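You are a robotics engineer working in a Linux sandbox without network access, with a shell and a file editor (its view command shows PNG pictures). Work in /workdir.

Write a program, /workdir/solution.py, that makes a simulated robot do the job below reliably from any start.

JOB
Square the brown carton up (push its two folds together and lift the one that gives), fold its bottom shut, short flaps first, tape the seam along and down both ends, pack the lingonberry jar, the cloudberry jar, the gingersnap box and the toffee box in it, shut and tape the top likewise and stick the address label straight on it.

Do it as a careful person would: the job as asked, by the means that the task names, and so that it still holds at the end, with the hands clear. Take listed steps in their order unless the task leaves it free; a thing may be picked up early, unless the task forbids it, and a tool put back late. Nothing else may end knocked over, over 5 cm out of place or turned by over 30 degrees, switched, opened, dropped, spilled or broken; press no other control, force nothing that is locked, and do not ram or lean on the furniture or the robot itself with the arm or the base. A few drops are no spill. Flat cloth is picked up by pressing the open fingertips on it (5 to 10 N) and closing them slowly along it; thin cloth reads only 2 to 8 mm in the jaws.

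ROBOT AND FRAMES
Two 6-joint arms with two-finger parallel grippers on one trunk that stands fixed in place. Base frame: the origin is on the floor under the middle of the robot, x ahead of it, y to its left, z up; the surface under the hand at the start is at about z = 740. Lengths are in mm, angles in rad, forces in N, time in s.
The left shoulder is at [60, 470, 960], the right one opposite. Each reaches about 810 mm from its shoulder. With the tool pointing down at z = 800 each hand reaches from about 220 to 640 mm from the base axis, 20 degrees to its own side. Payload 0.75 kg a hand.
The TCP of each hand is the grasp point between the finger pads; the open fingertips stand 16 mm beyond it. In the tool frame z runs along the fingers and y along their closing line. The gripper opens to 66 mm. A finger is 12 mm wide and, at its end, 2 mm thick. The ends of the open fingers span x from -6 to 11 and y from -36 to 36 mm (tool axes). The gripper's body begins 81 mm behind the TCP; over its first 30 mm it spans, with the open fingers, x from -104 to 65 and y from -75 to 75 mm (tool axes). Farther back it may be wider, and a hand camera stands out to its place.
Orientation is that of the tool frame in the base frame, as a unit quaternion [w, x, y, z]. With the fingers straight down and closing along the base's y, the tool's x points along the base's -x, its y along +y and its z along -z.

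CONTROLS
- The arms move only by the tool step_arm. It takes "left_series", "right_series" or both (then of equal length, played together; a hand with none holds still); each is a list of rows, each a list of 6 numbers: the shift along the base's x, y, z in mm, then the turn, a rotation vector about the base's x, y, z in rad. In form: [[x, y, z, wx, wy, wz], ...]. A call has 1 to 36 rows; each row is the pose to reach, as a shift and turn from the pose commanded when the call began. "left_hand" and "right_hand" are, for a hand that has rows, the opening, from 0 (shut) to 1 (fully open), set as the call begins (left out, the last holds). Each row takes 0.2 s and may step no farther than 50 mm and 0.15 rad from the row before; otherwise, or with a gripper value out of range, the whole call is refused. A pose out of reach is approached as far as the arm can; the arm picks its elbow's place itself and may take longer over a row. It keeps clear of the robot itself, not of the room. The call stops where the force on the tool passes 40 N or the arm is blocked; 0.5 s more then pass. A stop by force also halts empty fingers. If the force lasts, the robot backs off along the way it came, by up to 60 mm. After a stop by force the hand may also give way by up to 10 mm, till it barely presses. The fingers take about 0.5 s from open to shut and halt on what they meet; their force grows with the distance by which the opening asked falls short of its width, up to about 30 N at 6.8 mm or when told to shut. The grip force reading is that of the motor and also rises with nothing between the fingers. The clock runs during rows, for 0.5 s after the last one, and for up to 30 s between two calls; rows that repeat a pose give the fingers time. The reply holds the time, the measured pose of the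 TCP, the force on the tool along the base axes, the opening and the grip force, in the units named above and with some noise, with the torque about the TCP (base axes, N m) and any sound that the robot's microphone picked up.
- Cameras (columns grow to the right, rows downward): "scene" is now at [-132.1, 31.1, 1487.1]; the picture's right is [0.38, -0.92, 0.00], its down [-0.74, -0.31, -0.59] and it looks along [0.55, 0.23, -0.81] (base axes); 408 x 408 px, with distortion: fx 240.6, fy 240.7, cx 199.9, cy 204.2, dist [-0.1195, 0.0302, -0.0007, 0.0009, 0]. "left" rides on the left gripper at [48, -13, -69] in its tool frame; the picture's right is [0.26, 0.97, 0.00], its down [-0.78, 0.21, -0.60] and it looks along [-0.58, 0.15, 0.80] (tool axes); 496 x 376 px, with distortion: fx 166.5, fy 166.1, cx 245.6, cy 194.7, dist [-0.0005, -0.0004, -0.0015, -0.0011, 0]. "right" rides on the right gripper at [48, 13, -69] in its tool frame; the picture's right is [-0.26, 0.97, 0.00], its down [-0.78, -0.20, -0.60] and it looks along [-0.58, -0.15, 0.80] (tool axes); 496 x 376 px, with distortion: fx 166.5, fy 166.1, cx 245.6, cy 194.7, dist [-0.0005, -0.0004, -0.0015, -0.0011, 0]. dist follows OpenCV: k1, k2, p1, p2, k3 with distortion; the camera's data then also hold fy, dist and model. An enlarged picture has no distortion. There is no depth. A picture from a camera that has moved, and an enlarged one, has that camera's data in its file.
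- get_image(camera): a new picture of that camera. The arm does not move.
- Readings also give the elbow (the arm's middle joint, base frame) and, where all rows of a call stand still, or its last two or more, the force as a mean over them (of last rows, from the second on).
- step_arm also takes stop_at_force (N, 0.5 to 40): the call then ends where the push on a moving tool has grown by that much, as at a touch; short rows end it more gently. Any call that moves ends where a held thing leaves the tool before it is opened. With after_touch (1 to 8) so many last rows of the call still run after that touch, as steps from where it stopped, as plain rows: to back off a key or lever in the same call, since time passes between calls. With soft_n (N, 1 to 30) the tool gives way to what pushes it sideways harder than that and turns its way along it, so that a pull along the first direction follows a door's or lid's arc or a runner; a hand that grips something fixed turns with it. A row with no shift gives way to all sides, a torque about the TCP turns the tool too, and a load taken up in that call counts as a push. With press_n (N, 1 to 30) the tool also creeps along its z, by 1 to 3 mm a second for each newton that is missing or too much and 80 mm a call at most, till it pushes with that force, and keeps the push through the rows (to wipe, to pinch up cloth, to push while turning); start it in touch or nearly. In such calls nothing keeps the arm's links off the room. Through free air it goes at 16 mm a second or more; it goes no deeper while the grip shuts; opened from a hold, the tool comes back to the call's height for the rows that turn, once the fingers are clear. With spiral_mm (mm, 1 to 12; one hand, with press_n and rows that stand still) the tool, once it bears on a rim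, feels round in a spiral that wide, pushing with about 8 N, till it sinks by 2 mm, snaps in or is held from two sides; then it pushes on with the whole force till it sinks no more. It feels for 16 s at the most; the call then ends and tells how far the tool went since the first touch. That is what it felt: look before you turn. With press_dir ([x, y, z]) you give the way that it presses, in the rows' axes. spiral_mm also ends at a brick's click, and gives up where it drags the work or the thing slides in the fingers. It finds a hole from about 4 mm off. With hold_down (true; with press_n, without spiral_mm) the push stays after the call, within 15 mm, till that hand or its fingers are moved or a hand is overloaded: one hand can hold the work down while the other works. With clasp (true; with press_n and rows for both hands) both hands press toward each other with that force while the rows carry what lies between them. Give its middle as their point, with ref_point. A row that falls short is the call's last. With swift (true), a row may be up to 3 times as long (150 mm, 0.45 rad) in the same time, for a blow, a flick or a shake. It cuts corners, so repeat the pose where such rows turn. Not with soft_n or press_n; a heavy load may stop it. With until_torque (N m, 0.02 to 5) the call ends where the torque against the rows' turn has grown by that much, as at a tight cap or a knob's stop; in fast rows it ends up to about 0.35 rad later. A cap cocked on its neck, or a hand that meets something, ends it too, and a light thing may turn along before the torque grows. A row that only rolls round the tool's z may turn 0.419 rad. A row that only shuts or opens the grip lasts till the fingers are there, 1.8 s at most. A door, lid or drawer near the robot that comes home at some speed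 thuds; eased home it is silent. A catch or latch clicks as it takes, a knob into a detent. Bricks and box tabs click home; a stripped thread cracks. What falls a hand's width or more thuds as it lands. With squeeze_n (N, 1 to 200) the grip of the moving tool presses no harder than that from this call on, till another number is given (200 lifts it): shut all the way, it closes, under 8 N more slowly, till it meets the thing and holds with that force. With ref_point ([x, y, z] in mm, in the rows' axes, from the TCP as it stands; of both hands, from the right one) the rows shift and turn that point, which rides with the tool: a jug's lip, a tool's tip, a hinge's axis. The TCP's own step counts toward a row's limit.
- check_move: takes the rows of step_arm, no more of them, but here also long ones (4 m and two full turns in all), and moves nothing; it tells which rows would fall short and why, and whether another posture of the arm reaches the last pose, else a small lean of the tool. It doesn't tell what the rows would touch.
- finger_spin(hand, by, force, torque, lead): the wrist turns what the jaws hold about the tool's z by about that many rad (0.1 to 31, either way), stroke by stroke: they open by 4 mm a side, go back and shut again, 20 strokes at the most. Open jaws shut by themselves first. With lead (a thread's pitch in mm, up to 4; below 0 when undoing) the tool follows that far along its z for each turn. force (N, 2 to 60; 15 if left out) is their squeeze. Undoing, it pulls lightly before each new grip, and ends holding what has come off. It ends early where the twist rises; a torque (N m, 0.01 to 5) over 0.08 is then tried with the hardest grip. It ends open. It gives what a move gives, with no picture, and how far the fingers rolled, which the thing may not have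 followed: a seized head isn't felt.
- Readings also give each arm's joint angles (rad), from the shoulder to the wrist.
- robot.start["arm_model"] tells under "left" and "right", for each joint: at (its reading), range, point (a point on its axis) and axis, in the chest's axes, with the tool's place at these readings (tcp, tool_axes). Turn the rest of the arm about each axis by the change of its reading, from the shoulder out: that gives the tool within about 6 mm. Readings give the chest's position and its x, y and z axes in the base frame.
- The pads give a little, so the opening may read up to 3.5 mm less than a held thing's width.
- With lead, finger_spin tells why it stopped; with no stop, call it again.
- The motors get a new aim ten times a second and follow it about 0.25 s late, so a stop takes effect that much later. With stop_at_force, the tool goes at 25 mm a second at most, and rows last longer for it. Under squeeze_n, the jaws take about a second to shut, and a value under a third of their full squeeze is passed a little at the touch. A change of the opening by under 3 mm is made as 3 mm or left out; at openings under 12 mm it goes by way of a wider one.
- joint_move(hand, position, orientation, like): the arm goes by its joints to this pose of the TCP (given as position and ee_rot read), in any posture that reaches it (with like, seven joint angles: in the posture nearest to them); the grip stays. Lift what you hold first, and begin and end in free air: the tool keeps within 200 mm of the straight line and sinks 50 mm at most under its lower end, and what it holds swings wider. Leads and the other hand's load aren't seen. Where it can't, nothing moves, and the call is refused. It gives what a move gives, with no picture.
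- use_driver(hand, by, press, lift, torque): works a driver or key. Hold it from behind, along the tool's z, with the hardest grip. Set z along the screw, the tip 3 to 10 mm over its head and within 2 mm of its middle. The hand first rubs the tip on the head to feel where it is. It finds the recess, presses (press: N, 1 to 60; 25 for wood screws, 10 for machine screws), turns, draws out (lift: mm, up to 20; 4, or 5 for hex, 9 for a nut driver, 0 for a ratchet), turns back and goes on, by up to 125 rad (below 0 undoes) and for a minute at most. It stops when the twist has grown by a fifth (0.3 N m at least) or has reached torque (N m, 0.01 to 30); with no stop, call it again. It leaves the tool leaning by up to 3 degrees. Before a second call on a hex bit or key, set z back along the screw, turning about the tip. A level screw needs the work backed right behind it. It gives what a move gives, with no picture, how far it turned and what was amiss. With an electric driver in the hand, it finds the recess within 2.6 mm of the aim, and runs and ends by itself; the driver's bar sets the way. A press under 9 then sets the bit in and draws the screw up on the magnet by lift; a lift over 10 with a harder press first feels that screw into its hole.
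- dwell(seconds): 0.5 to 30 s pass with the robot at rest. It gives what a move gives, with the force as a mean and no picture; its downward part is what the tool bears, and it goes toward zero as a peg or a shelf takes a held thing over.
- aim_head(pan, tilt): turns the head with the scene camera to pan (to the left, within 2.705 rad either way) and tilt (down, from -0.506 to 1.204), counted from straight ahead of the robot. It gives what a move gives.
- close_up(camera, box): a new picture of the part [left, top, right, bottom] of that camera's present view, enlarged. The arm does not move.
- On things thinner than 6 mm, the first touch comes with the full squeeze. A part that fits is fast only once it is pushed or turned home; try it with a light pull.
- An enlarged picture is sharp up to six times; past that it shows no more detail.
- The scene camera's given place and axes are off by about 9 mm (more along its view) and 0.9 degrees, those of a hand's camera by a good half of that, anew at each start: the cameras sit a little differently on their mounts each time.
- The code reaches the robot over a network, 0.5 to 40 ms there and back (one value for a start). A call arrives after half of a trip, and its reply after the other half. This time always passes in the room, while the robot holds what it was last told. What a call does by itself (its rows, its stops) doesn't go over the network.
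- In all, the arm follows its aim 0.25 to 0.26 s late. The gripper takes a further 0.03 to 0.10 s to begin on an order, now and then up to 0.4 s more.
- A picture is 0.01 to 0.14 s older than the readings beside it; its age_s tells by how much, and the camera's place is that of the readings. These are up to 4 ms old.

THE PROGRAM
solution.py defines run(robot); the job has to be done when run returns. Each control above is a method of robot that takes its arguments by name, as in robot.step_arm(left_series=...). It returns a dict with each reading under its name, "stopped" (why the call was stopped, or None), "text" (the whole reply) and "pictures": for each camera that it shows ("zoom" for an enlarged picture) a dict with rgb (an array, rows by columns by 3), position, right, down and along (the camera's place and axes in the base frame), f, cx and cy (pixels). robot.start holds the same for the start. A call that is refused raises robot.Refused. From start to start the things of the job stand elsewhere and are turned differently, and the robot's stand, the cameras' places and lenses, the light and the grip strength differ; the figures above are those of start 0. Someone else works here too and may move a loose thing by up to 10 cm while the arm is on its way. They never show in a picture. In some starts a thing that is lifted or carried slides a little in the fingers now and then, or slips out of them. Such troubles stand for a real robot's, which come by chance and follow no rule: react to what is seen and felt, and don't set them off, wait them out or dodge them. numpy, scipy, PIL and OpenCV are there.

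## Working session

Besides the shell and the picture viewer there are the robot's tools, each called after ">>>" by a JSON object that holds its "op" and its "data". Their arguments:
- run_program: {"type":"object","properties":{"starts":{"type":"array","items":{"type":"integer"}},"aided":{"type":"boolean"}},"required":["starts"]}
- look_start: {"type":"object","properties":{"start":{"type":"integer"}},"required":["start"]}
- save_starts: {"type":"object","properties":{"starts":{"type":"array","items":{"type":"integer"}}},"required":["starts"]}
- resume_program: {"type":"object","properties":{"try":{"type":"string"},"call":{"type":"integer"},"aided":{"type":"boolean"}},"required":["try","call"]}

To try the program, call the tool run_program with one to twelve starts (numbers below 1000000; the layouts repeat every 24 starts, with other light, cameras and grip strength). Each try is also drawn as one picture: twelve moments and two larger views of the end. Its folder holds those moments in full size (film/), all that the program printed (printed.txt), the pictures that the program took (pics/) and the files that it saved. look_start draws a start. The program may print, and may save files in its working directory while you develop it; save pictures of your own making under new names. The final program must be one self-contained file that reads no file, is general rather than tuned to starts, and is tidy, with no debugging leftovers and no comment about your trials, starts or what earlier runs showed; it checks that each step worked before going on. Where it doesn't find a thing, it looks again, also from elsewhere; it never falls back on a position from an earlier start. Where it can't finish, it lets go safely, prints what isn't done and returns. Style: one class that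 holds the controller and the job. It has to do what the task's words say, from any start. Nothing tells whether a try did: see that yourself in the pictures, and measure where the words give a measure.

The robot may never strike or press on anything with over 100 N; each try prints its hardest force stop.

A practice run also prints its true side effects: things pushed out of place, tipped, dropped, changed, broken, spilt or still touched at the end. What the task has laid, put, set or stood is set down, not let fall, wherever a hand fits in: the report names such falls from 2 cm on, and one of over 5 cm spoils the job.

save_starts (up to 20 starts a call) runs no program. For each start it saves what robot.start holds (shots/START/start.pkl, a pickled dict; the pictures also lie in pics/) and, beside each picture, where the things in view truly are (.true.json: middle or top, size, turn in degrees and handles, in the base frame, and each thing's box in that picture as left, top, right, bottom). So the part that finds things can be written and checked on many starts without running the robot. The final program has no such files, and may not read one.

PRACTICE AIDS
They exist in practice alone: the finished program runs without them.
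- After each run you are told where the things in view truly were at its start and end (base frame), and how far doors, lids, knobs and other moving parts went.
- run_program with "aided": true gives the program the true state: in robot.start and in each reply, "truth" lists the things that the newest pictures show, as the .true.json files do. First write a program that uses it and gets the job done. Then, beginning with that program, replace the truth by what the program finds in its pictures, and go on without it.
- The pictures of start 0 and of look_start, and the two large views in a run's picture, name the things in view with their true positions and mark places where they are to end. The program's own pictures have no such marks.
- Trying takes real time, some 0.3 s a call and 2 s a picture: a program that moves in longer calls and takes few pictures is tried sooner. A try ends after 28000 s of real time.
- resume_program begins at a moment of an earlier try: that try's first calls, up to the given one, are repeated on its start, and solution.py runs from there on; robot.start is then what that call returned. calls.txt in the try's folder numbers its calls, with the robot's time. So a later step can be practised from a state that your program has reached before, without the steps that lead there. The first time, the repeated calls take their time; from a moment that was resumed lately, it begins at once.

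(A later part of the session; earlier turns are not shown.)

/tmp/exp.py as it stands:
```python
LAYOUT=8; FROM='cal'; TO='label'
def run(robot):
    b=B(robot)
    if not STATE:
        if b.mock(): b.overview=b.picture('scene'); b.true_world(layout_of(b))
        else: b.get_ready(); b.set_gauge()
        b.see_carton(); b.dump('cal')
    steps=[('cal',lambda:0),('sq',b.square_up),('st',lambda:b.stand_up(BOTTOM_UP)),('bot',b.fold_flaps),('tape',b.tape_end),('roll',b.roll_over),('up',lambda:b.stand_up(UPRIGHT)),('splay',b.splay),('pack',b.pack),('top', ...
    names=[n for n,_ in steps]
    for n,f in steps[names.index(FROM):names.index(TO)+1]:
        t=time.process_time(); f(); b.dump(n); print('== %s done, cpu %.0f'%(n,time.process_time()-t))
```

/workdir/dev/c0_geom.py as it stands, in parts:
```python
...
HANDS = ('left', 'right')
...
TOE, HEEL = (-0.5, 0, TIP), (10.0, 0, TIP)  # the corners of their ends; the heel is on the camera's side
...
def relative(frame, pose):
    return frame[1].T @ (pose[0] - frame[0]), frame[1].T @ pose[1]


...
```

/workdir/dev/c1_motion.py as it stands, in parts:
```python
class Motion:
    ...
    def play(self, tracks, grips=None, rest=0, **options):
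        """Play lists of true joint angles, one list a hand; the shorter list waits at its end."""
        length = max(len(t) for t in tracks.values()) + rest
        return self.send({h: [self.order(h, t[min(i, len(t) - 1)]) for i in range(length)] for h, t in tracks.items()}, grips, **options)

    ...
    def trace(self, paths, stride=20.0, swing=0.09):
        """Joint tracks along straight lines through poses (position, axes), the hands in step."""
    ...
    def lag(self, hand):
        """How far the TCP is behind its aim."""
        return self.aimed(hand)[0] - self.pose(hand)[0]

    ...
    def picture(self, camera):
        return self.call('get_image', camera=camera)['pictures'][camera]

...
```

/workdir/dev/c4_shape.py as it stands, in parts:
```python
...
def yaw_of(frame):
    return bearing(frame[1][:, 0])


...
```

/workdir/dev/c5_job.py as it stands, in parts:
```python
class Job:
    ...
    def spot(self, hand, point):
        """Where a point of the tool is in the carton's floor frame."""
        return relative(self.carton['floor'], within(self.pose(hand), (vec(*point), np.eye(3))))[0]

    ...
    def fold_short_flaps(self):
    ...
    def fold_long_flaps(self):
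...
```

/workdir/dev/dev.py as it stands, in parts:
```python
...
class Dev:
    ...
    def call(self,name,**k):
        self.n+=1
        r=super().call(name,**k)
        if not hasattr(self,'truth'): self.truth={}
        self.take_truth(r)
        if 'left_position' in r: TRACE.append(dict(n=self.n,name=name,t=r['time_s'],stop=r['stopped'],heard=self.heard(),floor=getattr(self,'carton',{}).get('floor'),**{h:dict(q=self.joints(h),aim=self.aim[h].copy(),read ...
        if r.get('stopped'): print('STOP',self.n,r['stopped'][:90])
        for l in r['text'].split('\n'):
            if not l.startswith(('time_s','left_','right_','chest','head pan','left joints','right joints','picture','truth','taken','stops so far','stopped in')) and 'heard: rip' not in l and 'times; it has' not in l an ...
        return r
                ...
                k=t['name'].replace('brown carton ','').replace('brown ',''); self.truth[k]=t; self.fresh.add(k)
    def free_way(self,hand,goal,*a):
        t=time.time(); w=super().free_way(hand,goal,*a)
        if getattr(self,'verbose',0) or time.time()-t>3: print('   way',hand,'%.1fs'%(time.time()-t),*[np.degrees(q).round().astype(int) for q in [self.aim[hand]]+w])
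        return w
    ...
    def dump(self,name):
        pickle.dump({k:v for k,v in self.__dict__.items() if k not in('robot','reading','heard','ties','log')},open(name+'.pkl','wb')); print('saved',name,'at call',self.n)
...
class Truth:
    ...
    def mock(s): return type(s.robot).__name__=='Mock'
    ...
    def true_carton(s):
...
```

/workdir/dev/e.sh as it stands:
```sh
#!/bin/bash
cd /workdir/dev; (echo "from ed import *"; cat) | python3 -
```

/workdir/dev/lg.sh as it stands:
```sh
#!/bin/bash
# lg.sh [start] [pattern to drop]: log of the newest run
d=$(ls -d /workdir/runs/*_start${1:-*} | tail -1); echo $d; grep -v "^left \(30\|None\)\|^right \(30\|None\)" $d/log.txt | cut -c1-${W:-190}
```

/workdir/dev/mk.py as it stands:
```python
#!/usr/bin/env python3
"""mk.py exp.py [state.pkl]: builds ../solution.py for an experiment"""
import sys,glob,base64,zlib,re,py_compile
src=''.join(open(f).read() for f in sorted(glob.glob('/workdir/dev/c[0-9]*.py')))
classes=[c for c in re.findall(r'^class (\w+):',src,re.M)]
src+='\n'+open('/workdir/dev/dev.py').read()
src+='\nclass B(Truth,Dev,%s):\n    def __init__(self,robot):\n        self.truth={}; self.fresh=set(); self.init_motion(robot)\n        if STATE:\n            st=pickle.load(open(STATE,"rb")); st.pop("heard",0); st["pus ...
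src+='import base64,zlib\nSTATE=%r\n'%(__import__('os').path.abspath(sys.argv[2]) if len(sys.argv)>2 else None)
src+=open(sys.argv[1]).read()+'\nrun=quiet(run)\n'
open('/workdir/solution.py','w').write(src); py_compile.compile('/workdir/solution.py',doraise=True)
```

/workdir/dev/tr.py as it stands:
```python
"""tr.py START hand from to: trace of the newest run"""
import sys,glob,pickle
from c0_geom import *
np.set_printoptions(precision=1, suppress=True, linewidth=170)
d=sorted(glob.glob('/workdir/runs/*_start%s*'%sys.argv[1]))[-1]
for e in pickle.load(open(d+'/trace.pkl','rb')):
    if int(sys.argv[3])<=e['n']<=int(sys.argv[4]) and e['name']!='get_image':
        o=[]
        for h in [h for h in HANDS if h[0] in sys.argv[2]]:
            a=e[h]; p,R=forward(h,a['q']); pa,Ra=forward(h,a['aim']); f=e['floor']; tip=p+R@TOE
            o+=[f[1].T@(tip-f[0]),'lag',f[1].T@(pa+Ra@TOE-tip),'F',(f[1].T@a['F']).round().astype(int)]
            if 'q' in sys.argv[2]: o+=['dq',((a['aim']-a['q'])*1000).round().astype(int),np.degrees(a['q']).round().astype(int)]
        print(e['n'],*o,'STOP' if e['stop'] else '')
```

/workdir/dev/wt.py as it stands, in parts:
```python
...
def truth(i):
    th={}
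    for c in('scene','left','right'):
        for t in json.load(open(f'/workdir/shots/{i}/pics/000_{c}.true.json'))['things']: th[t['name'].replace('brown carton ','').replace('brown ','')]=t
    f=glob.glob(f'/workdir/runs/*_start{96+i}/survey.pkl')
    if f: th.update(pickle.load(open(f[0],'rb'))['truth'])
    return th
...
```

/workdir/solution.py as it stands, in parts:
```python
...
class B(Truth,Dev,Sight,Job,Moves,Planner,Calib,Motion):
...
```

>>> {"op": "run_program", "data": {"starts": [132,134,135,136,137,127], "aided": true}}

```text
start 132: the program ran to its end; ended at 303 s after 165 calls; force stops 0; side effects: parcel gun is still touched; picture: runs/082_start132/film.png
truly, at the start (base frame, mm): brown carton middle [307.0, -49.0, 742.0], turned -79.0 degrees; lingonberry jar middle [232.0, 338.0, 781.0], turned 84.0 degrees; brown carton inside top [263.0, -58.0, 813.0], turned -79.0 degrees; cloudberry jar middle [244.0, 447.0, 781.0], turned 84.0 degrees; gingersnap box middle [318.0, 328.0, 768.0], turned 84.0 degrees; toffee box middle [331.0, 438.0, 765.0], turned 84.0 degrees; address label middle [446.0, 340.0, 815.0], turned -113.0 degrees; brown carton left wall middle [301.0, -20.0, 748.0], turned to 2.0 degrees (shut 90.0, open 0.0); brown carton left bottom flap middle [220.0, -35.0, 748.0], turned to 0.0 degrees (shut 90.0, open 0.0); brown carton left top flap middle [382.0, -4.0, 748.0], turned to 0.0 degrees (shut 90.0, open 0.0); brown carton front bottom flap middle [222.0, -66.0, 742.0], turned to 0.0 degrees (shut 90.0, open 0.0); brown carton front top flap middle [392.0, -33.0, 742.0], turned to 0.0 degrees (shut 90.0, open 0.0); brown carton back wall middle [333.0, -187.0, 751.0], turned to 178.0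 degrees (shut 90.0, open 0.0); brown carton back bottom flap middle [248.0, -203.0, 751.0], turned to 0.0 degrees (shut 90.0, open 0.0); brown carton back top flap middle [418.0, -171.0, 751.0], turned to 0.0 degrees (shut 90.0, open 0.0); label feeder middle [470.0, 330.0, 777.0], turned -113.0 degrees
truly, at the end (base frame, mm): brown carton middle [325.0, -134.0, 861.0], turned -74.0 degrees; lingonberry jar middle [232.0, 338.0, 781.0], turned 84.0 degrees; brown carton inside top [394.0, -114.0, 906.0], turned -74.0 degrees; cloudberry jar middle [244.0, 447.0, 781.0], turned 84.0 degrees; gingersnap box middle [318.0, 328.0, 768.0], turned 84.0 degrees; toffee box middle [331.0, 438.0, 765.0], turned 84.0 degrees; address label middle [446.0, 340.0, 815.0], turned -113.0 degrees; blue tape gun middle [501.0, -705.0, 1148.0], turned -37.0 degrees; preserve board middle [280.0, 388.0, 744.0], turned 84.0 degrees; yellow t-shirt middle [557.0, -569.0, 781.0], its own corners (two of the hem, then the upper outer ends) [[561.0, -633.0, 745.0], [561.0, -580.0, 745.0], [661.0, -548.0, 745.0], [482.0, -626.0, 745.0]], the middle of its top edge [569.0, -503.0, 746.0], 18% lying open; washing tub middle [570.0, -577.0, 775.0], turned 0.0 degrees; label feeder middle [470.0, 330.0, 777.0], turned -113.0 degrees
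truly, parts that move: brown carton left wall turns from 90 (shut) to 0 (open) degrees: 2 at the start, 2 to 135 on the way, 89.8 at the end; brown carton left bottom flap turns from 90 (shut) to 0 (open) degrees: 0 at the start, 0 to 155.5 on the way, 91.1 at the end; brown carton left top flap turns from 90 (shut) to 0 (open) degrees: 0 at the start, 0 to 0 on the way, 0 at the end; brown carton front bottom flap turns from 90 (shut) to 0 (open) degrees: 0 at the start, -1.5 to 90.4 on the way, 53 at the end; brown carton front top flap turns from 90 (shut) to 0 (open) degrees: 0 at the start, 0 to 2.6 on the way, 1.3 at the end; brown carton back wall turns from 90 (shut) to 0 (open) degrees: 178 at the start, 45 to 178 on the way, 90.2 at the end; brown carton back bottom flap turns from 90 (shut) to 0 (open) degrees: 0 at the start, -1.6 to 85.2 on the way, 44.7 at the end; brown carton back top flap turns from 90 (shut) to 0 (open) degrees: 0 at the start, -2.6 to 2.7 on the way, 0.8 at the end
EXC Failed('the right arm does not get through') [('run', 2187), ('run', 2213), ('tape_end', 1681), ('tape', 1652), ('travel', 822)]

start 134: the program ran to its end; ended at 349 s after 213 calls; force stops 0; side effects: parcel back bottom is still touched; parcel gun is still touched; picture: runs/082_start134/film.png
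truly, at the start (base frame, mm): brown carton middle [413.0, -78.0, 742.0], turned -80.0 degrees; lingonberry jar middle [403.0, 296.0, 781.0], turned -87.0 degrees; brown carton inside top [369.0, -85.0, 813.0], turned -80.0 degrees; cloudberry jar middle [409.0, 186.0, 781.0], turned -87.0 degrees; gingersnap box middle [317.0, 292.0, 768.0], turned -87.0 degrees; toffee box middle [322.0, 182.0, 765.0], turned -87.0 degrees; address label middle [529.0, 271.0, 815.0], turned -111.0 degrees; brown carton left bottom flap middle [327.0, -62.0, 748.0], turned to 0.0 degrees (shut 90.0, open 0.0); brown carton left wall middle [408.0, -48.0, 748.0], turned to 2.0 degrees (shut 90.0, open 0.0); brown carton front bottom flap middle [328.0, -92.0, 742.0], turned to 0.0 degrees (shut 90.0, open 0.0); brown carton left top flap middle [490.0, -35.0, 748.0], turned to 0.0 degrees (shut 90.0, open 0.0); preserve board middle [364.0, 239.0, 744.0], turned -87.0 degrees; brown carton front top flap middle [499.0, -64.0, 742.0], turned to 0.0 degrees (shut 90.0, open 0.0); brown carton back bottom flap middle [352.0, -230.0, 751.0], turned to 0.0 degrees (shut 90.0, open 0.0); brown carton back wall middle [437.0, -216.0, 751.0], turned to 178.0 degrees (shut 90.0, open 0.0); label feeder middle [553.0, 262.0, 777.0], turned -111.0 degrees
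truly, at the end (base frame, mm): brown carton middle [262.0, -115.0, 861.0], turned -67.0 degrees; lingonberry jar middle [403.0, 296.0, 781.0], turned -87.0 degrees; brown carton inside top [328.0, -87.0, 906.0], turned -67.0 degrees; cloudberry jar middle [409.0, 186.0, 781.0], turned -87.0 degrees; gingersnap box middle [317.0, 292.0, 768.0], turned -87.0 degrees; toffee box middle [322.0, 182.0, 765.0], turned -87.0 degrees; address label middle [529.0, 271.0, 815.0], turned -111.0 degrees; brown carton back bottom flap middle [363.0, -76.0, 912.0], turned to 90.6 degrees (shut 90.0, open 0.0); brown carton front bottom flap middle [295.0, -101.0, 912.0], turned to 90.4 degrees (shut 90.0, open 0.0); blue tape gun middle [259.0, 69.0, 1004.0], turned -68.0 degrees; brown carton back wall middle [396.0, -63.0, 861.0], turned to 91.4 degrees (shut 90.0, open 0.0); brown carton left bottom flap middle [303.0, -28.0, 906.0], turned to 92.9 degrees (shut 90.0, open 0.0); brown carton right bottom flap middle [355.0, -150.0, 905.0], turned to 95.1 degrees (shut 90.0, open 0.0); brown carton left wall middle [290.0, 5.0, 861.0], turned to 88.6 degrees (shut 90.0, open 0.0); brown carton right wall middle [368.0, -183.0, 861.0], turned to 88.6 degrees (shut 90.0, open 0.0); brown carton back top flap middle [395.0, -63.0, 775.0], turned to 0.7 degrees (shut 90.0, open 0.0)
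truly, parts that move: brown carton left bottom flap turns from 90 (shut) to 0 (open) degrees: 0 at the start, 0 to 157 on the way, 92.9 at the end; brown carton left wall turns from 90 (shut) to 0 (open) degrees: 2 at the start, 2 to 135 on the way, 88.6 at the end; brown carton front bottom flap turns from 90 (shut) to 0 (open) degrees: 0 at the start, -1.5 to 90.5 on the way, 90.4 at the end; brown carton left top flap turns from 90 (shut) to 0 (open) degrees: 0 at the start, 0 to 0 on the way, 0 at the end; brown carton front top flap turns from 90 (shut) to 0 (open) degrees: 0 at the start, -2 to 1.3 on the way, 1.3 at the end; brown carton back bottom flap turns from 90 (shut) to 0 (open) degrees: 0 at the start, -1.5 to 90.6 on the way, 90.6 at the end; brown carton back wall turns from 90 (shut) to 0 (open) degrees: 178 at the start, 45 to 178 on the way, 91.4 at the end; brown carton back top flap turns from 90 (shut) to 0 (open) degrees: 0 at the start, 0 to 5.5 on the way, 0.7 at the end
EXC Failed('the tape does not take') [('run', 2187), ('run', 2213), ('tape_end', 1681), ('tape', 1669), ('stick', 1622)]

start 135: the program ran to its end; ended at 481 s after 277 calls; force stops 11, the hardest at 40 N; side effects: parcel gun is still touched; picture: runs/082_start135/film.png
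truly, at the start (base frame, mm): brown carton middle [337.0, -141.0, 742.0], turned -82.0 degrees; lingonberry jar middle [389.0, 210.0, 781.0], turned -84.0 degrees; brown carton inside top [293.0, -147.0, 813.0], turned -82.0 degrees; cloudberry jar middle [401.0, 101.0, 781.0], turned -84.0 degrees; gingersnap box middle [303.0, 201.0, 768.0], turned -84.0 degrees; toffee box middle [315.0, 91.0, 765.0], turned -84.0 degrees; address label middle [519.0, 170.0, 815.0], turned -92.0 degrees; brown carton left wall middle [333.0, -111.0, 748.0], turned to 2.0 degrees (shut 90.0, open 0.0); brown carton left bottom flap middle [251.0, -122.0, 748.0], turned to 0.0 degrees (shut 90.0, open 0.0); brown carton front bottom flap middle [252.0, -153.0, 742.0], turned to 0.0 degrees (shut 90.0, open 0.0); brown carton left top flap middle [415.0, -100.0, 748.0], turned to 0.0 degrees (shut 90.0, open 0.0); brown carton front top flap middle [423.0, -129.0, 742.0], turned to 0.0 degrees (shut 90.0, open 0.0); brown carton back wall middle [356.0, -280.0, 751.0], turned to 178.0 degrees (shut 90.0, open 0.0); brown carton back bottom flap middle [270.0, -291.0, 751.0], turned to 0.0 degrees (shut 90.0, open 0.0); brown carton back top flap middle [442.0, -268.0, 751.0], turned to 0.0 degrees (shut 90.0, open 0.0); preserve board middle [353.0, 151.0, 744.0], turned -84.0 degrees
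truly, at the end (base frame, mm): brown carton middle [335.0, -152.0, 861.0], turned -63.0 degrees; lingonberry jar middle [389.0, 210.0, 781.0], turned -84.0 degrees; brown carton inside top [399.0, -119.0, 906.0], turned -63.0 degrees; cloudberry jar middle [401.0, 101.0, 781.0], turned -84.0 degrees; gingersnap box middle [303.0, 201.0, 768.0], turned -84.0 degrees; toffee box middle [315.0, 91.0, 765.0], turned -84.0 degrees; address label middle [519.0, 170.0, 815.0], turned -92.0 degrees; blue tape gun middle [270.0, 136.0, 978.0], turned -66.0 degrees; preserve board middle [353.0, 151.0, 744.0], turned -84.0 degrees; brown carton left wall middle [354.0, -31.0, 861.0], turned to 87.2 degrees (shut 90.0, open 0.0); brown carton left bottom flap middle [369.0, -64.0, 908.0], turned to 90.7 degrees (shut 90.0, open 0.0); brown carton left top flap middle [354.0, -31.0, 779.0], turned to 0.0 degrees (shut 90.0, open 0.0); brown carton front bottom flap middle [367.0, -136.0, 912.0], turned to 90.3 degrees (shut 90.0, open 0.0); brown carton back bottom flap middle [434.0, -109.0, 912.0], turned to 90.3 degrees (shut 90.0, open 0.0); label feeder middle [545.0, 169.0, 777.0], turned -92.0 degrees; brown carton back wall middle [466.0, -93.0, 861.0], turned to 92.8 degrees (shut 90.0, open 0.0)
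truly, parts that move: brown carton left wall turns from 90 (shut) to 0 (open) degrees: 2 at the start, 2 to 135 on the way, 87.2 at the end; brown carton left bottom flap turns from 90 (shut) to 0 (open) degrees: 0 at the start, 0 to 155.3 on the way, 90.7 at the end; brown carton front bottom flap turns from 90 (shut) to 0 (open) degrees: 0 at the start, -1.5 to 90.4 on the way, 90.3 at the end; brown carton left top flap turns from 90 (shut) to 0 (open) degrees: 0 at the start, 0 to 0 on the way, 0 at the end; brown carton front top flap turns from 90 (shut) to 0 (open) degrees: 0 at the start, -0.5 to 7.5 on the way, 1.2 at the end; brown carton back wall turns from 90 (shut) to 0 (open) degrees: 178 at the start, 45 to 178 on the way, 92.8 at the end; brown carton back bottom flap turns from 90 (shut) to 0 (open) degrees: 0 at the start, -1.7 to 90.5 on the way, 90.3 at the end; brown carton back top flap turns from 90 (shut) to 0 (open) degrees: 0 at the start, -2 to 0.6 on the way, -0.1 at the end
EXC Failed('the right arm does not get through') [('run', 2187), ('run', 2213), ('tape_end', 1682), ('put_gun_back', 1592), ('travel', 822)]

start 136: the program ran to its end; ended at 140 s after 74 calls; force stops 0; side effects: none; picture: runs/082_start136/film.png
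truly, at the start (base frame, mm): brown carton middle [347.0, -224.0, 742.0], turned -119.0 degrees; lingonberry jar middle [326.0, 111.0, 781.0], turned -89.0 degrees; brown carton inside top [308.0, -203.0, 813.0], turned -119.0 degrees; cloudberry jar middle [329.0, 1.0, 781.0], turned -89.0 degrees; gingersnap box middle [239.0, 109.0, 768.0], turned -89.0 degrees; toffee box middle [242.0, -1.0, 765.0], turned -89.0 degrees; address label middle [474.0, 16.0, 815.0], turned -78.0 degrees; brown carton back top flap middle [355.0, -389.0, 751.0], turned to 0.0 degrees (shut 90.0, open 0.0); brown carton front top flap middle [423.0, -266.0, 742.0], turned to 0.0 degrees (shut 90.0, open 0.0); brown carton left top flap middle [434.0, -238.0, 748.0], turned to 0.0 degrees (shut 90.0, open 0.0); brown carton back wall middle [280.0, -347.0, 751.0], turned to 178.0 degrees (shut 90.0, open 0.0); brown carton left wall middle [362.0, -198.0, 748.0], turned to 2.0 degrees (shut 90.0, open 0.0); parcel leaflet middle [705.0, -279.0, 873.0], turned -94.0 degrees; preserve board middle [286.0, 55.0, 744.0], turned -89.0 degrees; brown carton back bottom flap middle [204.0, -305.0, 751.0], turned to 0.0 degrees (shut 90.0, open 0.0); brown carton front bottom flap middle [271.0, -183.0, 742.0], turned to 0.0 degrees (shut 90.0, open 0.0)
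truly, at the end (base frame, mm): brown carton middle [404.0, -175.0, 742.0], turned -74.0 degrees; lingonberry jar middle [326.0, 111.0, 781.0], turned -89.0 degrees; brown carton inside top [361.0, -187.0, 813.0], turned -74.0 degrees; cloudberry jar middle [329.0, 1.0, 781.0], turned -89.0 degrees; gingersnap box middle [239.0, 109.0, 768.0], turned -89.0 degrees; toffee box middle [242.0, -1.0, 765.0], turned -89.0 degrees; address label middle [474.0, 16.0, 815.0], turned -78.0 degrees; blue tape gun middle [370.0, -685.0, 769.0], turned 8.0 degrees; brown carton back bottom flap middle [359.0, -333.0, 751.0], turned to 0.0 degrees (shut 90.0, open 0.0); brown carton back wall middle [442.0, -310.0, 751.0], turned to 178.0 degrees (shut 90.0, open 0.0)
truly, parts that move: brown carton back top flap turns from 90 (shut) to 0 (open) degrees: 0 at the start, 0 to 0 on the way, 0 at the end; brown carton front top flap turns from 90 (shut) to 0 (open) degrees: 0 at the start, 0 to 0.1 on the way, 0.1 at the end; brown carton left top flap turns from 90 (shut) to 0 (open) degrees: 0 at the start, 0 to 0.3 on the way, 0.3 at the end; brown carton back wall turns from 90 (shut) to 0 (open) degrees: 178 at the start, 178 to 178 on the way, 178 at the end; brown carton left wall turns from 90 (shut) to 0 (open) degrees: 2 at the start, 2 to 2 on the way, 2 at the end; brown carton back bottom flap turns from 90 (shut) to 0 (open) degrees: 0 at the start, 0 to 0 on the way, 0 at the end; brown carton front bottom flap turns from 90 (shut) to 0 (open) degrees: 0 at the start, 0 to 0.1 on the way, 0.1 at the end; brown carton left bottom flap turns from 90 (shut) to 0 (open) degrees: 0 at the start, 0 to 0 on the way, 0 at the end
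EXC Failed('there is no room to square the carton up') [('run', 2187), ('run', 2213), ('square_up', 1451), ('pick', 1354)]

start 137: the program ran to its end; ended at 299 s after 155 calls; force stops 0; side effects: parcel front bottom is still touched; picture: runs/082_start137/film.png
truly, at the start (base frame, mm): brown carton middle [320.0, -175.0, 742.0], turned -73.0 degrees; lingonberry jar middle [326.0, 196.0, 781.0], turned -87.0 degrees; brown carton inside top [277.0, -189.0, 813.0], turned -73.0 degrees; cloudberry jar middle [331.0, 87.0, 781.0], turned -87.0 degrees; gingersnap box middle [239.0, 192.0, 768.0], turned -87.0 degrees; toffee box middle [244.0, 83.0, 765.0], turned -87.0 degrees; address label middle [446.0, 111.0, 815.0], turned -115.0 degrees; brown carton left wall middle [311.0, -147.0, 748.0], turned to 2.0 degrees (shut 90.0, open 0.0); brown carton left top flap middle [389.0, -122.0, 748.0], turned to 0.0 degrees (shut 90.0, open 0.0); brown carton front top flap middle [402.0, -150.0, 742.0], turned to 0.0 degrees (shut 90.0, open 0.0); brown carton left bottom flap middle [232.0, -171.0, 748.0], turned to 0.0 degrees (shut 90.0, open 0.0); brown carton front bottom flap middle [237.0, -201.0, 742.0], turned to 0.0 degrees (shut 90.0, open 0.0); brown carton back wall middle [362.0, -309.0, 751.0], turned to 178.0 degrees (shut 90.0, open 0.0); brown carton back top flap middle [444.0, -283.0, 751.0], turned to 0.0 degrees (shut 90.0, open 0.0); preserve board middle [286.0, 140.0, 744.0], turned -87.0 degrees; brown carton back bottom flap middle [279.0, -335.0, 751.0], turned to 0.0 degrees (shut 90.0, open 0.0)
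truly, at the end (base frame, mm): brown carton middle [259.0, -495.0, 1010.0], turned -155.0 degrees; lingonberry jar middle [326.0, 196.0, 781.0], turned -87.0 degrees; cloudberry jar middle [331.0, 87.0, 781.0], turned -87.0 degrees; gingersnap box middle [239.0, 192.0, 768.0], turned -87.0 degrees; toffee box middle [244.0, 83.0, 765.0], turned -87.0 degrees; address label middle [448.0, 112.0, 815.0], turned -113.0 degrees; brown carton front bottom flap middle [320.0, -517.0, 1067.0], turned to 7.0 degrees (shut 90.0, open 0.0); brown carton right bottom flap middle [249.0, -594.0, 1056.0], turned to 92.6 degrees (shut 90.0, open 0.0); brown carton left bottom flap middle [345.0, -550.0, 976.0], turned to 87.9 degrees (shut 90.0, open 0.0); brown carton back bottom flap middle [324.0, -628.0, 1021.0], turned to 33.2 degrees (shut 90.0, open 0.0); brown carton right wall middle [192.0, -595.0, 1048.0], turned to 88.3 degrees (shut 90.0, open 0.0); brown carton left wall middle [337.0, -530.0, 921.0], turned to 88.3 degrees (shut 90.0, open 0.0); brown carton back wall middle [270.0, -629.0, 959.0], turned to 91.7 degrees (shut 90.0, open 0.0); brown carton front top flap middle [199.0, -477.0, 951.0], turned to -1.2 degrees (shut 90.0, open 0.0); brown carton right top flap middle [135.0, -578.0, 992.0], turned to 1.1 degrees (shut 90.0, open 0.0); brown carton left top flap middle [279.0, -512.0, 864.0], turned to -0.0 degrees (shut 90.0, open 0.0)
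truly, parts that move: brown carton left wall turns from 90 (shut) to 0 (open) degrees: 2 at the start, 2 to 135 on the way, 88.3 at the end; brown carton left top flap turns from 90 (shut) to 0 (open) degrees: 0 at the start, 0 to 0 on the way, -0 at the end; brown carton front top flap turns from 90 (shut) to 0 (open) degrees: 0 at the start, -4.1 to 4.1 on the way, -1.2 at the end; brown carton left bottom flap turns from 90 (shut) to 0 (open) degrees: 0 at the start, 0 to 150.9 on the way, 87.9 at the end; brown carton front bottom flap turns from 90 (shut) to 0 (open) degrees: 0 at the start, -0.6 to 30.3 on the way, 7 at the end; brown carton back wall turns from 90 (shut) to 0 (open) degrees: 178 at the start, 45 to 178 on the way, 91.7 at the end; brown carton back top flap turns from 90 (shut) to 0 (open) degrees: 0 at the start, -1 to 6.3 on the way, 0.9 at the end; brown carton back bottom flap turns from 90 (shut) to 0 (open) degrees: 0 at the start, -1.6 to 91 on the way, 33.2 at the end
EXC Failed('the right arm finds no free way') [('take_gun', 1573), ('begin', 1360), ('travel', 817), ('free_way', 2041), ('free_way', 734)]

start 127: the program ran to its end; ended at 316 s after 163 calls; force stops 2, the hardest at 41 N; side effects: parcel left bottom is still touched; parcel gun is still touched; picture: runs/082_start127/film.png
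truly, at the start (base frame, mm): brown carton middle [352.0, -208.0, 742.0], turned -103.0 degrees; lingonberry jar middle [360.0, 133.0, 781.0], turned -94.0 degrees; brown carton inside top [309.0, -198.0, 813.0], turned -103.0 degrees; cloudberry jar middle [352.0, 23.0, 781.0], turned -94.0 degrees; gingersnap box middle [273.0, 139.0, 768.0], turned -94.0 degrees; toffee box middle [265.0, 29.0, 765.0], turned -94.0 degrees; address label middle [467.0, 62.0, 815.0], turned -88.0 degrees; preserve board middle [314.0, 81.0, 744.0], turned -94.0 degrees; label feeder middle [493.0, 63.0, 777.0], turned -88.0 degrees; brown carton left bottom flap middle [278.0, -161.0, 748.0], turned to 0.0 degrees (shut 90.0, open 0.0); brown carton left wall middle [359.0, -179.0, 748.0], turned to 2.0 degrees (shut 90.0, open 0.0); brown carton front bottom flap middle [268.0, -189.0, 742.0], turned to 0.0 degrees (shut 90.0, open 0.0); brown carton left top flap middle [439.0, -196.0, 748.0], turned to 0.0 degrees (shut 90.0, open 0.0); brown carton front top flap middle [437.0, -227.0, 742.0], turned to 0.0 degrees (shut 90.0, open 0.0); brown carton back bottom flap middle [238.0, -326.0, 751.0], turned to 0.0 degrees (shut 90.0, open 0.0); brown carton back wall middle [322.0, -344.0, 751.0], turned to 178.0 degrees (shut 90.0, open 0.0)
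truly, at the end (base frame, mm): brown carton middle [302.0, 493.0, 903.0], turned -60.0 degrees; lingonberry jar middle [360.0, 133.0, 781.0], turned -94.0 degrees; brown carton inside top [354.0, 456.0, 958.0], turned -60.0 degrees; cloudberry jar middle [352.0, 23.0, 781.0], turned -94.0 degrees; gingersnap box middle [273.0, 139.0, 768.0], turned -94.0 degrees; toffee box middle [265.0, 29.0, 765.0], turned -94.0 degrees; address label middle [467.0, 62.0, 815.0], turned -88.0 degrees; brown carton left bottom flap middle [299.0, 516.0, 1067.0], turned to -52.9 degrees (shut 90.0, open 0.0); blue tape gun middle [379.0, -579.0, 941.0], turned 10.0 degrees; brown carton left wall middle [329.0, 554.0, 1011.0], turned to 92.5 degrees (shut 90.0, open 0.0); brown carton back bottom flap middle [402.0, 425.0, 1016.0], turned to 3.4 degrees (shut 90.0, open 0.0); brown carton front bottom flap middle [278.0, 423.0, 948.0], turned to 1.0 degrees (shut 90.0, open 0.0); brown carton left top flap middle [351.0, 622.0, 969.0], turned to -4.4 degrees (shut 90.0, open 0.0); brown carton back wall middle [428.0, 494.0, 972.0], turned to 87.5 degrees (shut 90.0, open 0.0); brown carton right bottom flap middle [373.0, 413.0, 915.0], turned to 83.8 degrees (shut 90.0, open 0.0); brown carton back top flap middle [438.0, 561.0, 921.0], turned to 24.4 degrees (shut 90.0, open 0.0)
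truly, parts that move: brown carton left bottom flap turns from 90 (shut) to 0 (open) degrees: 0 at the start, -93.4 to 4 on the way, -52.9 at the end; brown carton left wall turns from 90 (shut) to 0 (open) degrees: 2 at the start, 2 to 135 on the way, 92.5 at the end; brown carton front bottom flap turns from 90 (shut) to 0 (open) degrees: 0 at the start, 0 to 1.7 on the way, 1 at the end; brown carton left top flap turns from 90 (shut) to 0 (open) degrees: 0 at the start, -17.2 to 0.2 on the way, -4.4 at the end; brown carton front top flap turns from 90 (shut) to 0 (open) degrees: 0 at the start, 0 to 5.6 on the way, 1.4 at the end; brown carton back bottom flap turns from 90 (shut) to 0 (open) degrees: 0 at the start, -1.5 to 16 on the way, 3.4 at the end; brown carton back wall turns from 90 (shut) to 0 (open) degrees: 178 at the start, 45 to 178 on the way, 87.5 at the end; brown carton back top flap turns from 90 (shut) to 0 (open) degrees: 0 at the start, 0 to 48.8 on the way, 24.4 at the end
EXC Failed('there is no room to tape the right end') [('run', 2187), ('run', 2213), ('tape_end', 1681), ('tape', 1650), ('pick', 1354)]
```

```bash
cd /workdir/dev; cat > lf.sh <<'EOF'
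#!/bin/bash
# lf.sh START N: tail of the log without routine lines
W=${W:-170} ./lg.sh $1 | grep -v "^saved\|^==\|lag \[.*\]$\|level\|^ties\|^missing\|^gauge\|   up \|dwell\|^/work" | tail -${2:-20}
EOF
chmod +x lf.sh; echo 132; ./lf.sh 132 9; echo 134; ./lf.sh 134 17; echo 135; ./lf.sh 135 32; echo 136; ./lf.sh 136 9;  echo 137; ./lf.sh 137 14; echo 127; ./lf.sh 127 20
```

```text
132
135 244s carton [ 388.6 -120.1] -68 tilt 90 lean 87.2 [-1.4 97.4 -1.4 96.9]
fold a long flap ('left', -1, 0, 50) 24
140 held 251s ([327.7, -138.4, 861.0], np.float64(-69.3), 90) baBF=0 baTF=0 baW=92 frBF=-1 frTF=1 leBF=94 leW=87 riBF=96 riTF=0
fold the other long flap (-12, 50) 25
151 276s carton [ 395.4 -113. ] -73 tilt 90 lean 89.8 [53.  91.8 44.7 91.1]
153 gun [344.5, -375.2, 769.0] 15.7 0
take the tape gun (6, 6) 25
tape the right end (-55, (-12, 0, 0, 45)) 27
EXC Failed('the right arm does not get through') [('run', 2187), ('run', 2213), ('tape_end', 1681), ('tape', 1652), ('travel', 822)]
134
fold the other long flap (0, 50) 26
142 232s carton [330.2 -96.5] -68 tilt 90 lean 88.7 [53.1 91.6 44.7 92.1]
144 gun [395.4, -423.0, 769.0] -0.7 0
take the tape gun (12, 6) 20
tape the right end (-55, (-12, 0, 0, 45)) 27
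161 275s carton [327.2 -93.7] -68 tilt 90 lean 88.6 [90.4 91.6 90.4 92. ]
165  grasp: roller [185.5  33.9   4.8] turn [-0.  -3.6  0.2] q [  5.  13. 152. -18. -76.  59.] w 21.8
   stick -9 8.0 heard: rip
170 stuck aim [105.5  -3.  136.2] read [113.5   0.8 135.5] true [114.3   2.7 134.2] phi -54 side -1 | cart [-1.3 -0.5] -68 90 [90.4 90.4]
   deeper (126, -55) -18
173 wall aim [ 96.5  -5.  168.2] read [105.6   0.4 165.1] true [113.5   4.9 149.5] phi -49 side -1 | cart [-1.3 -0.5] -68 90 [90.4 90.4]
   stick -9 8.9 heard: rip
182 top aim [ 20.  -10.5 169. ] read [ 18.4   0.3 186. ] true [ 13.3  -7.5 185.3] phi -3 side -0 | cart [-2.2 -0.2] -68 90 [90.5 90.4]
191 end aim [-95.   -9.1 169. ] read [-95.4  -0.4 186.3] true [-100.7  -10.   185.9] phi 8 side 1 | cart [-5.4  0.2] -68 90 [90.4 90.4]
193 315s carton [325.3 -88.6] -68 tilt 90 lean 88.6 [90.4 91.6 90.4 92.3]
last end 14.292666234276581 58 (10, 35, -50, 35)
EXC Failed('the tape does not take') [('run', 2187), ('run', 2213), ('tape_end', 1681), ('tape', 1669), ('stick', 1622)]
135
   stick -9 9.7 heard: rip
222 stuck aim [105.5  -3.3 136.2] read [115.2   1.8 136.7] true [115.1  -0.1 134.4] phi -53 side -1 | cart [-1.2 -0.4] -64 90 [90.4 90.4]
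   deeper (126, -55) -18
   deeper (126, -55) -22
   deeper (126, -55) -26
227 wall aim [ 88.5  -6.2 168.2] read [101.8   0.1 166.6] true [114.6  -0.8 140.7] phi -45 side -1 | cart [-1.2 -0.4] -64 90 [90.4 90.4]
   stick -6 9.4 heard: rip
235 top aim [ 20.  -10.1 172. ] read [ 21.6  -1.1 187.9] true [ 14.6  -5.6 185.8] phi -2 side -1 | cart [-2.6 -0.9] -64 90 [90.4 90.4]
244 end aim [-95.   -7.8 172. ] read [-91.9   0.8 189.1] true [-96.1  -7.8 185.3] phi 9 side 1 | cart [-3.4 -0.4] -64 90 [90.4 90.4]
246 430s carton [389.6 -92.1] -64 tilt 90 lean 87.2 [90.4 91.5 90.4 90.9]
last end 17.925822726181764 74 (10, 35, -30, 45)
STOP 253 stopped in row 3 (right hand): the force on the tool passed its limit at 40 N (the reading
STOP 254 stopped in row 6 (right hand): the force on the tool passed its limit at 40 N (the reading
STOP 255 stopped in row 4 (right hand): the force on the tool passed its limit at 40 N (the reading
STOP 256 stopped in row 5 (right hand): the force on the tool passed its limit at 40 N (the reading
STOP 257 stopped in row 5 (right hand): the force on the tool passed its limit at 40 N (the reading
STOP 258 stopped in row 5 (right hand): the force on the tool passed its limit at 40 N (the reading
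STOP 259 stopped in row 5 (right hand): the force on the tool passed its limit at 40 N (the reading
   stick -21 21.7 
260 stuck aim [-115.2    2.9  136.5] read [-115.2    2.9  136.5] true [-114.2   -5.4  130.8] phi 71 side -1 | cart [ 3.9 -3.2] -64 90 [90.3 90.3]
STOP 261 stopped in row 5 (right hand): the force on the tool passed its limit at 40 N (the reading
   deeper (-168.0, 74) -30
   deeper (-168.0, 74) -34
   deeper (-168.0, 74) -38
265 down aim [-76.5  -6.4 126.2] read [-83.3  -0.4 144.8] true [-82.5  -8.1 138.6] phi 71 side -1 | cart [33.4 -4.7] -64 90 [90.3 90.3]
STOP 270 stopped in row 8 (right hand): the arm was blocked; the commanded pose is now the measured
274  grasp: roller [187.8  38.5   4.1] turn [-0.  -2.4  1.4] q [  89.   60.   43.   86.  -68. -151.] w 22.0
put the tape gun back (6, 6) 27
STOP 275 stopped in row 4 (right hand): the force on the tool passed its limit at 40 N (the reading
STOP 276 stopped in row 3 (right hand): the force on the tool passed its limit at 40 N (the reading
STOP 277 stopped in row 3 (right hand): the force on the tool passed its limit at 40 N (the reading
EXC Failed('the right arm does not get through') [('run', 2187), ('run', 2213), ('tape_end', 1682), ('put_gun_back', 1592), ('travel', 822)]
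136
46 57s carton [ 342.6 -222.3] -119 tilt 0 lean 2.0 [0. 0. 0. 0.]
squaring place -2 [ 417.8 -174.5  740. ] -80.0 80
drag the carton {'left': (-40, 45, 50), 'right': (160, 55, 50)} -2
  >> 56 left hand out of reach, approached as far as the arm can: row 18 (row 18: joint 2 at its end (1 is at the shoulder); short by 7.0 mm and 0.017 rad)
60 116s carton [ 347.7 -193.3] -85 tilt 0 lean 2.0 [0. 0. 0. 0.]
drag the carton {'left': (-40, 45, 25), 'right': (160, 70, 0)} 7
74 140s carton [ 399.7 -173.4] -74 tilt 0 lean 2.0 [0. 0. 0. 0.]
square the carton up {'left': (-25, 62, 38), 'right': (0, 55, 0)} -9
EXC Failed('there is no room to square the carton up') [('run', 2187), ('run', 2213), ('square_up', 1451), ('pick', 1354)]
137
working place 13 [ 420. -100.  740.] -65.0
carry the carton 1 8
118 226s carton [ 329.8 -212. ] -60 tilt 90 lean 84.4 [0.2 0.1 0.5 0. ]
carry the carton 1 -5
128 246s carton [ 420.5 -101.1] -65 tilt 90 lean 84.4 [0.2 0.1 0.4 0. ]
fold the short flaps {'left': (0,), 'right': (0,)} 25
137 266s carton [419.4 -96.8] -66 tilt 90 lean 87.5 [-0.6 93.1 -1.  88.3]
fold a long flap ('left', 1, 0, 40) 23
142 held 274s ([351.5, -124.0, 861.0], np.float64(-66.2), 89) baBF=0 baTF=0 baW=92 frBF=0 frTF=1 leBF=88 leTF=0 leW=87 riBF=93
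fold the other long flap (12, 50) 40
153 299s carton [ 280.2 -563.2] -156 tilt 112 lean 88.3 [ 7.  92.6 33.2 87.9]
155 gun [348.9, -566.0, 769.0] 18.8 0
take the tape gun (0, 0) 27
EXC Failed('the right arm finds no free way') [('take_gun', 1573), ('begin', 1360), ('travel', 817), ('free_way', 2041), ('free_way', 734)]
127
   over 146 [-1.  2. -1.] [-3. -2. -0.]
104 170s carton [ 332.4 -356.2] -91 tilt 0 lean 86.5 [0. 0. 0. 0.]
working place 5 [ 360. -160.  740.] -65.0
carry the carton 12 40
   way right 3.1s [-12 -21 106   0  96 -12] [  2 -29 119   0   6  -5] [ 29  26 107   1  41  30]
STOP 108 stopped in row 4 (right hand): the force on the tool passed its limit at 41 N (the reading
117 224s carton [ 349.3 -365.4] -53 tilt 0 lean 87.4 [0. 0. 0. 0.]
carry the carton 8 8
129 247s carton [ 345.5 -161.9] -60 tilt 92 lean 81.8 [  1.2   0.2   0.1 -51.1]
fold the short flaps {'left': (0,), 'right': (0,)} 40
138 267s carton [ 344.8 -171.1] -58 tilt 91 lean 87.2 [  1.2  96.7  -1.4 -40.6]
fold a long flap ('left', 1, 0, 40) 23
143 held 275s ([451.5, -194.7, 814.0], np.float64(-96.7), 31) baBF=-1 baTF=24 baW=92 frBF=1 frTF=4 leBF=-55 leTF=-4 leW=87 riBF=84
fold the other long flap (12, 50) 40
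STOP 151 stopped in row 10 (left hand): the arm was blocked; the commanded pose is now the measured
154 299s carton [374.8 529.9] -60 tilt 63 lean 92.5 [  1.   83.8   3.4 -52.9]
156 gun [374.4, -586.7, 769.0] 8.3 0
take the tape gun (0, 0) 27
tape the right end (-55, (-12, 0, 0, 45)) -282
EXC Failed('there is no room to tape the right end') [('run', 2187), ('run', 2213), ('tape_end', 1681), ('tape', 1650), ('pick', 1354)]
```

```bash
cd /workdir/dev; cat tt.py | head -30; python3 tt.py 134 194 213; grep -n "joint_move\|efused" ../runs/082_start132/calls.txt | tail -5; python3 tr.py 132 rq 160 166
```

```text
"""tt.py START from to: the roller along the tape"""
import sys,glob,pickle
from wt import *
d=sorted(glob.glob('/workdir/runs/*_start%s*'%sys.argv[1]))[-1]
G=[pickle.load(open(f,'rb')) for f in sorted(glob.glob(d+'/d*_grasp.pkl'))]; N=[int(f.split('/')[-1][1:4]) for f in sorted(glob.glob(d+'/d*_grasp.pkl'))]
for e in pickle.load(open(d+'/trace.pkl','rb')):
    if int(sys.argv[2])<=e['n']<=int(sys.argv[3]) and e['name']!='get_image' and e['right']['moved']:
        g=[x['true'] for x,n in zip(G,N) if n<=e['n']]; g=g[-1] if g else GUN_GRASP
        a=e['right']; loc=lambda q:relative(e['floor'],within(within(forward('right',q),g),(ROLLER,np.eye(3))))
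        r,m=loc(a['q']),loc(a['aim'])
        print(e['n'],r[0],'push',r[0]-m[0],'lean %.0f'%math.degrees(math.atan2(r[1][0,0],-r[1][2,0])),'dq',((a['aim']-a['q'])*1000).round().astype(int),'F',(e['floor'][1].T@a['F']).round().astype(int),e.get('heard',''))
194 [-127.1    0.9  163.9] push [-0.6  0.9  3.7] lean 58 dq [ 1 -4 17  2  6  7] F [ 4 -2 -1] 
198 [-125.3   -0.3  158.4] push [-2.8  0.4 -1.8] lean 58 dq [ -3 -20  26   6   9   3] F [-26  10  -8] 
199 [-111.5    2.   159.7] push [-0.   2.5 -0.5] lean 58 dq [  2 -13  13  10   5   2] F [-24   8  -8] 
200 [-109.4    0.6  159.9] push [-0.9  2.7 -0.3] lean 58 dq [  3  -6   7  10   4 -10] F [-25   8  -8] 
201 [-108.4   -0.7  158.1] push [-2.9  1.9 -2.1] lean 57 dq [  0 -10  10  11   4 -15] F [-25   8  -8] 
202 [-107.1   -1.1  157.8] push [-4.6  0.9 -2.4] lean 57 dq [ -3 -14  16   9   4 -12] F [-24   7  -8] 
203 [-104.5   -1.   159.1] push [-5.   0.1 -1.1] lean 57 dq [ -5 -10  13   8   4 -11] F [-23   7  -8] 
204 [-101.3    0.2  158.7] push [-4.8  0.5 -1.5] lean 57 dq [ -4  -6   7  10   1 -17] F [-24   7  -8] 
205 [-99.2  -0.2 158.3] push [-5.7  0.3 -1.9] lean 57 dq [ -5  -7   8   9   0 -17] F [-23   8  -8] 
206 [-96.4  -0.3 157.8] push [-5.9  0.  -2.5] lean 57 dq [ -5  -6   6   8   0 -20] F [-23   7 -10] 
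207 [-93.7  -0.2 158.4] push [-6.2 -0.1 -1.8] lean 57 dq [ -6  -6   8   9   1 -19] F [-22   6  -8] 
208 [-90.3   0.  157.8] push [-5.8 -0.  -2.4] lean 57 dq [ -5  -6   7   8   1 -20] F [-22   7  -9] 
209 [-87.9   0.3 158.8] push [-6.4  0.3 -1.4] lean 57 dq [ -6  -3   6  10   1 -24] F [-22   6  -8] 
210 [-84.7  -0.3 157.9] push [-6.2 -0.1 -2.3] lean 57 dq [ -5  -3   4   7   0 -24] F [-21   6  -9] 
211 [-82.2  -0.6 157.8] push [-6.7 -0.7 -2.4] lean 56 dq [ -7  -1   0  10   1 -31] F [-23   7  -8] 
212 [-80.1   0.6 157.5] push [-7.6  0.1 -2.7] lean 56 dq [ -6  -3   5   9  -1 -30] F [-22   7  -9] 
213 [-78.   -0.  157.5] push [-8.5 -0.  -2.7] lean 56 dq [ -7  -5   8   9   0 -29] F [-22   6  -8] 
160 [ 224.  -161.   174.9] lag [ 0.9 -1.4 -0.1] F [ -1  -1 -12] dq [-3  1 -1 -7  4 -8] [-17  13 129  50  89 122] 
161 [623.  -64.4 274.1] lag [-2.1 -0.8  2. ] F [ 2  2 -8] dq [ -3  -8   0 -54   9  43] [-35   2 117  95  14  87] 
163 [609.3 -77.5 373.6] lag [-2.3  0.7 -0.4] F [ 3  1 -6] dq [ 0 -2  3 -9  9 14] [-35  -9 117  96  14  86] 
```

```bash
cd /workdir/dev; python3 tr.py 137 lr 138 151; python3 mont.py ../runs/082_start137 3 408 's14*held.png' 'film/*1[01]*.png'; ls ../runs/082_start137/film
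```

```text
138 [-30.5  97.1 294.8] lag [ 0.5  0.7 -0.3] F [22  8  4] [-10.7 -71.8 295.1] lag [-1.3 -0.3  1. ] F [-3 13  3] 
139 [-31.2  98.7 228.4] lag [ 1.2 -0.9 -3.9] F [3 1 6] [-12.2 -73.5 210.5] lag [0.2 1.4 0.7] F [0 1 5] 
140 [-31.3  98.7 226.6] lag [ 1.3 -0.9 -2.1] F [3 1 4] [-12.5 -73.5 210.7] lag [0.6 1.4 0.5] F [0 0 6] 
143 [-31.3  24.  192. ] lag [  0.1  -5.2 -13.2] F [ 3  3 10] [-13.1 -74.7 210.5] lag [1.1 2.6 0.7] F [ 1 -3  5] 
144 [-36.5  12.8 180.7] lag [ 5.2  6.1 -1.8] F [ 9  4 24] [-13.  -74.3 209.6] lag [1.1 2.2 1.6] F [ 2 -2  4] 
145 [-36.7  12.5 180.4] lag [ 5.4  6.4 -1.6] F [ 6  3 24] [-12.8 -74.1 207.6] lag [0.9 2.  3.5] F [ 1 -6  2] 
146 [-36.9  12.4 180. ] lag [ 5.7  6.4 -1.2] F [ 5  2 23] [-13.1 -72.  296.8] lag [ 1.1 -0.1 -0.7] F [-1  1 -7] 
147 [-36.9  12.4 180. ] lag [ 5.7  6.4 -1.2] F [ 5  2 23] [ 30.9 -97.4 293.2] lag [0.4 0.2 1.3] F [-1 12  1] 
148 [-44.4   2.9 149.9] lag [13.1 16.  28.9] F [10  1  9] [ 25.5 -19.9 197.9] lag [  7.2   2.6 -20.4] F [  2 -22  17] 
149 [-37.1  17.3 160. ] lag [ 5.9  1.6 18.8] F [-6 -2  1] [ 27.6 -15.7 197.4] lag [  5.2  -1.6 -19.9] F [  3 -14  18] 
150 [-24.6  55.6 283.6] lag [ 1.3  1.9 -1.2] F [ 0 -2 -8] [ 24.1 -54.4 279.7] lag [-0.6 -1.4  1.4] F [ 1  3 -8] 
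151 [-613.   140.5  334.5] lag [ 0.6 -0.4 -0.5] F [3 9 5] [ 339.5 -279.8  332.6] lag [-0.3  0.3  1.4] F [5 8 3] 
(1224, 663) 5
00_0s.png
01_26s.png
02_47s.png
03_62s.png
04_105s.png
05_117s.png
06_139s.png
07_154s.png
08_208s.png
09_246s.png
10_274s.png
11_299s.png
```

View /workdir/pics/m.png

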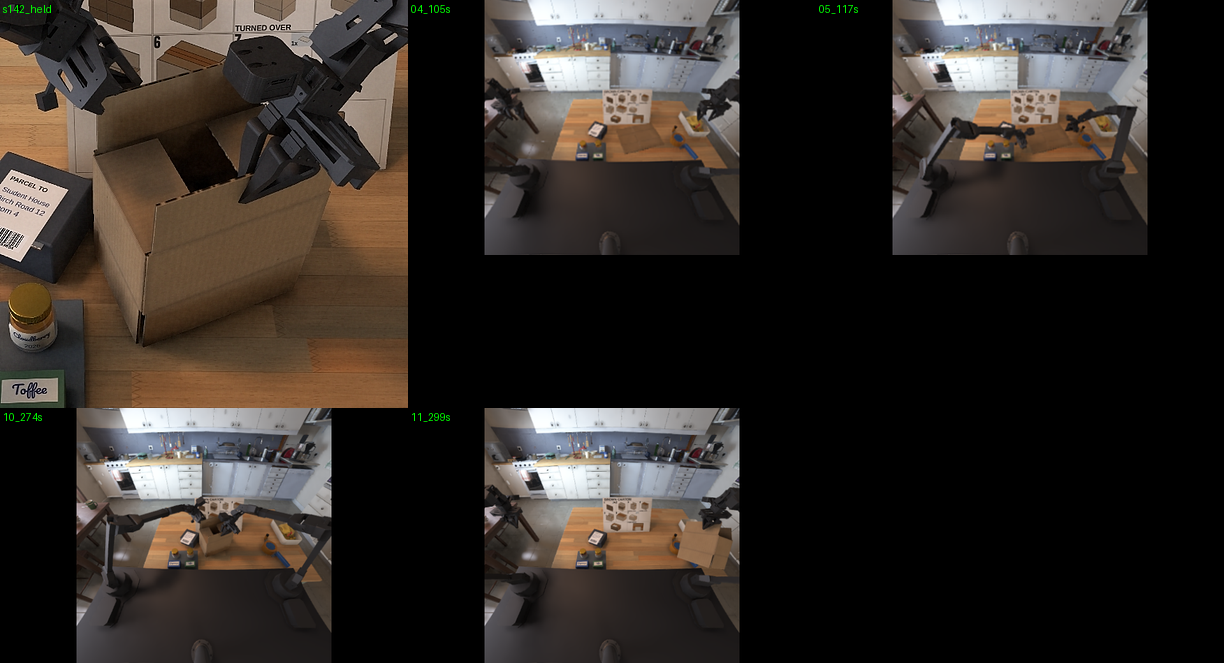

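```bash
cd /workdir/dev; ./e.sh <<'EOF'
sub('dev.py',"    def free_way(self,hand,goal,*a):",'''    slow=0
    def follow(self,paths,stride=20.0,swing=0.09,grips=None,**k):
        if not self.slow or self.mock(): return super().follow(paths,stride,swing,grips,**k)
        tr=self.trace(paths,stride,swing); n=len(next(iter(tr.values())))
        for i in range(0,n,self.slow):
            ok=self.play({h:t[i:i+self.slow] for h,t in tr.items()},grips,**k); self.picture('scene'); self.watch()
            if not ok: return False
        return True
    def watch(s):
        c=s.true_carton(); f=s.carton['floor']; r=relative(f,c['floor'])
        print(s.n,'c',r[0][:2],round(yaw_of(r)),s.truth['carton']['tilt'],c['upper'].round(),*[x for h in HANDS for x in (h[0],s.spot(h,TOE).round(),(f[1].T@s.lag(h)).round())])
    def free_way(self,hand,goal,*a):''')
sub('dev.py',"        r=super().call(name,**k)\n","        try: r=super().call(name,**k)\n        except self.robot.Refused as e: print('REFUSED',name,str(e)[:200]); raise\n")
EOF
cat > x1.py <<'EOF'
def run(robot):
    b=B(robot)
    b.fold_short_flaps(); b.dump('sf'); b.slow=2
    b.fold_long_flaps()
EOF
grep saved ../runs/082_start137/log.txt | tail -3; cp ../runs/082_start137/st.pkl st137.pkl; python3 mk.py x1.py st137.pkl
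```

```text
saved sq at call 102
saved st at call 128
saved bot at call 153
```

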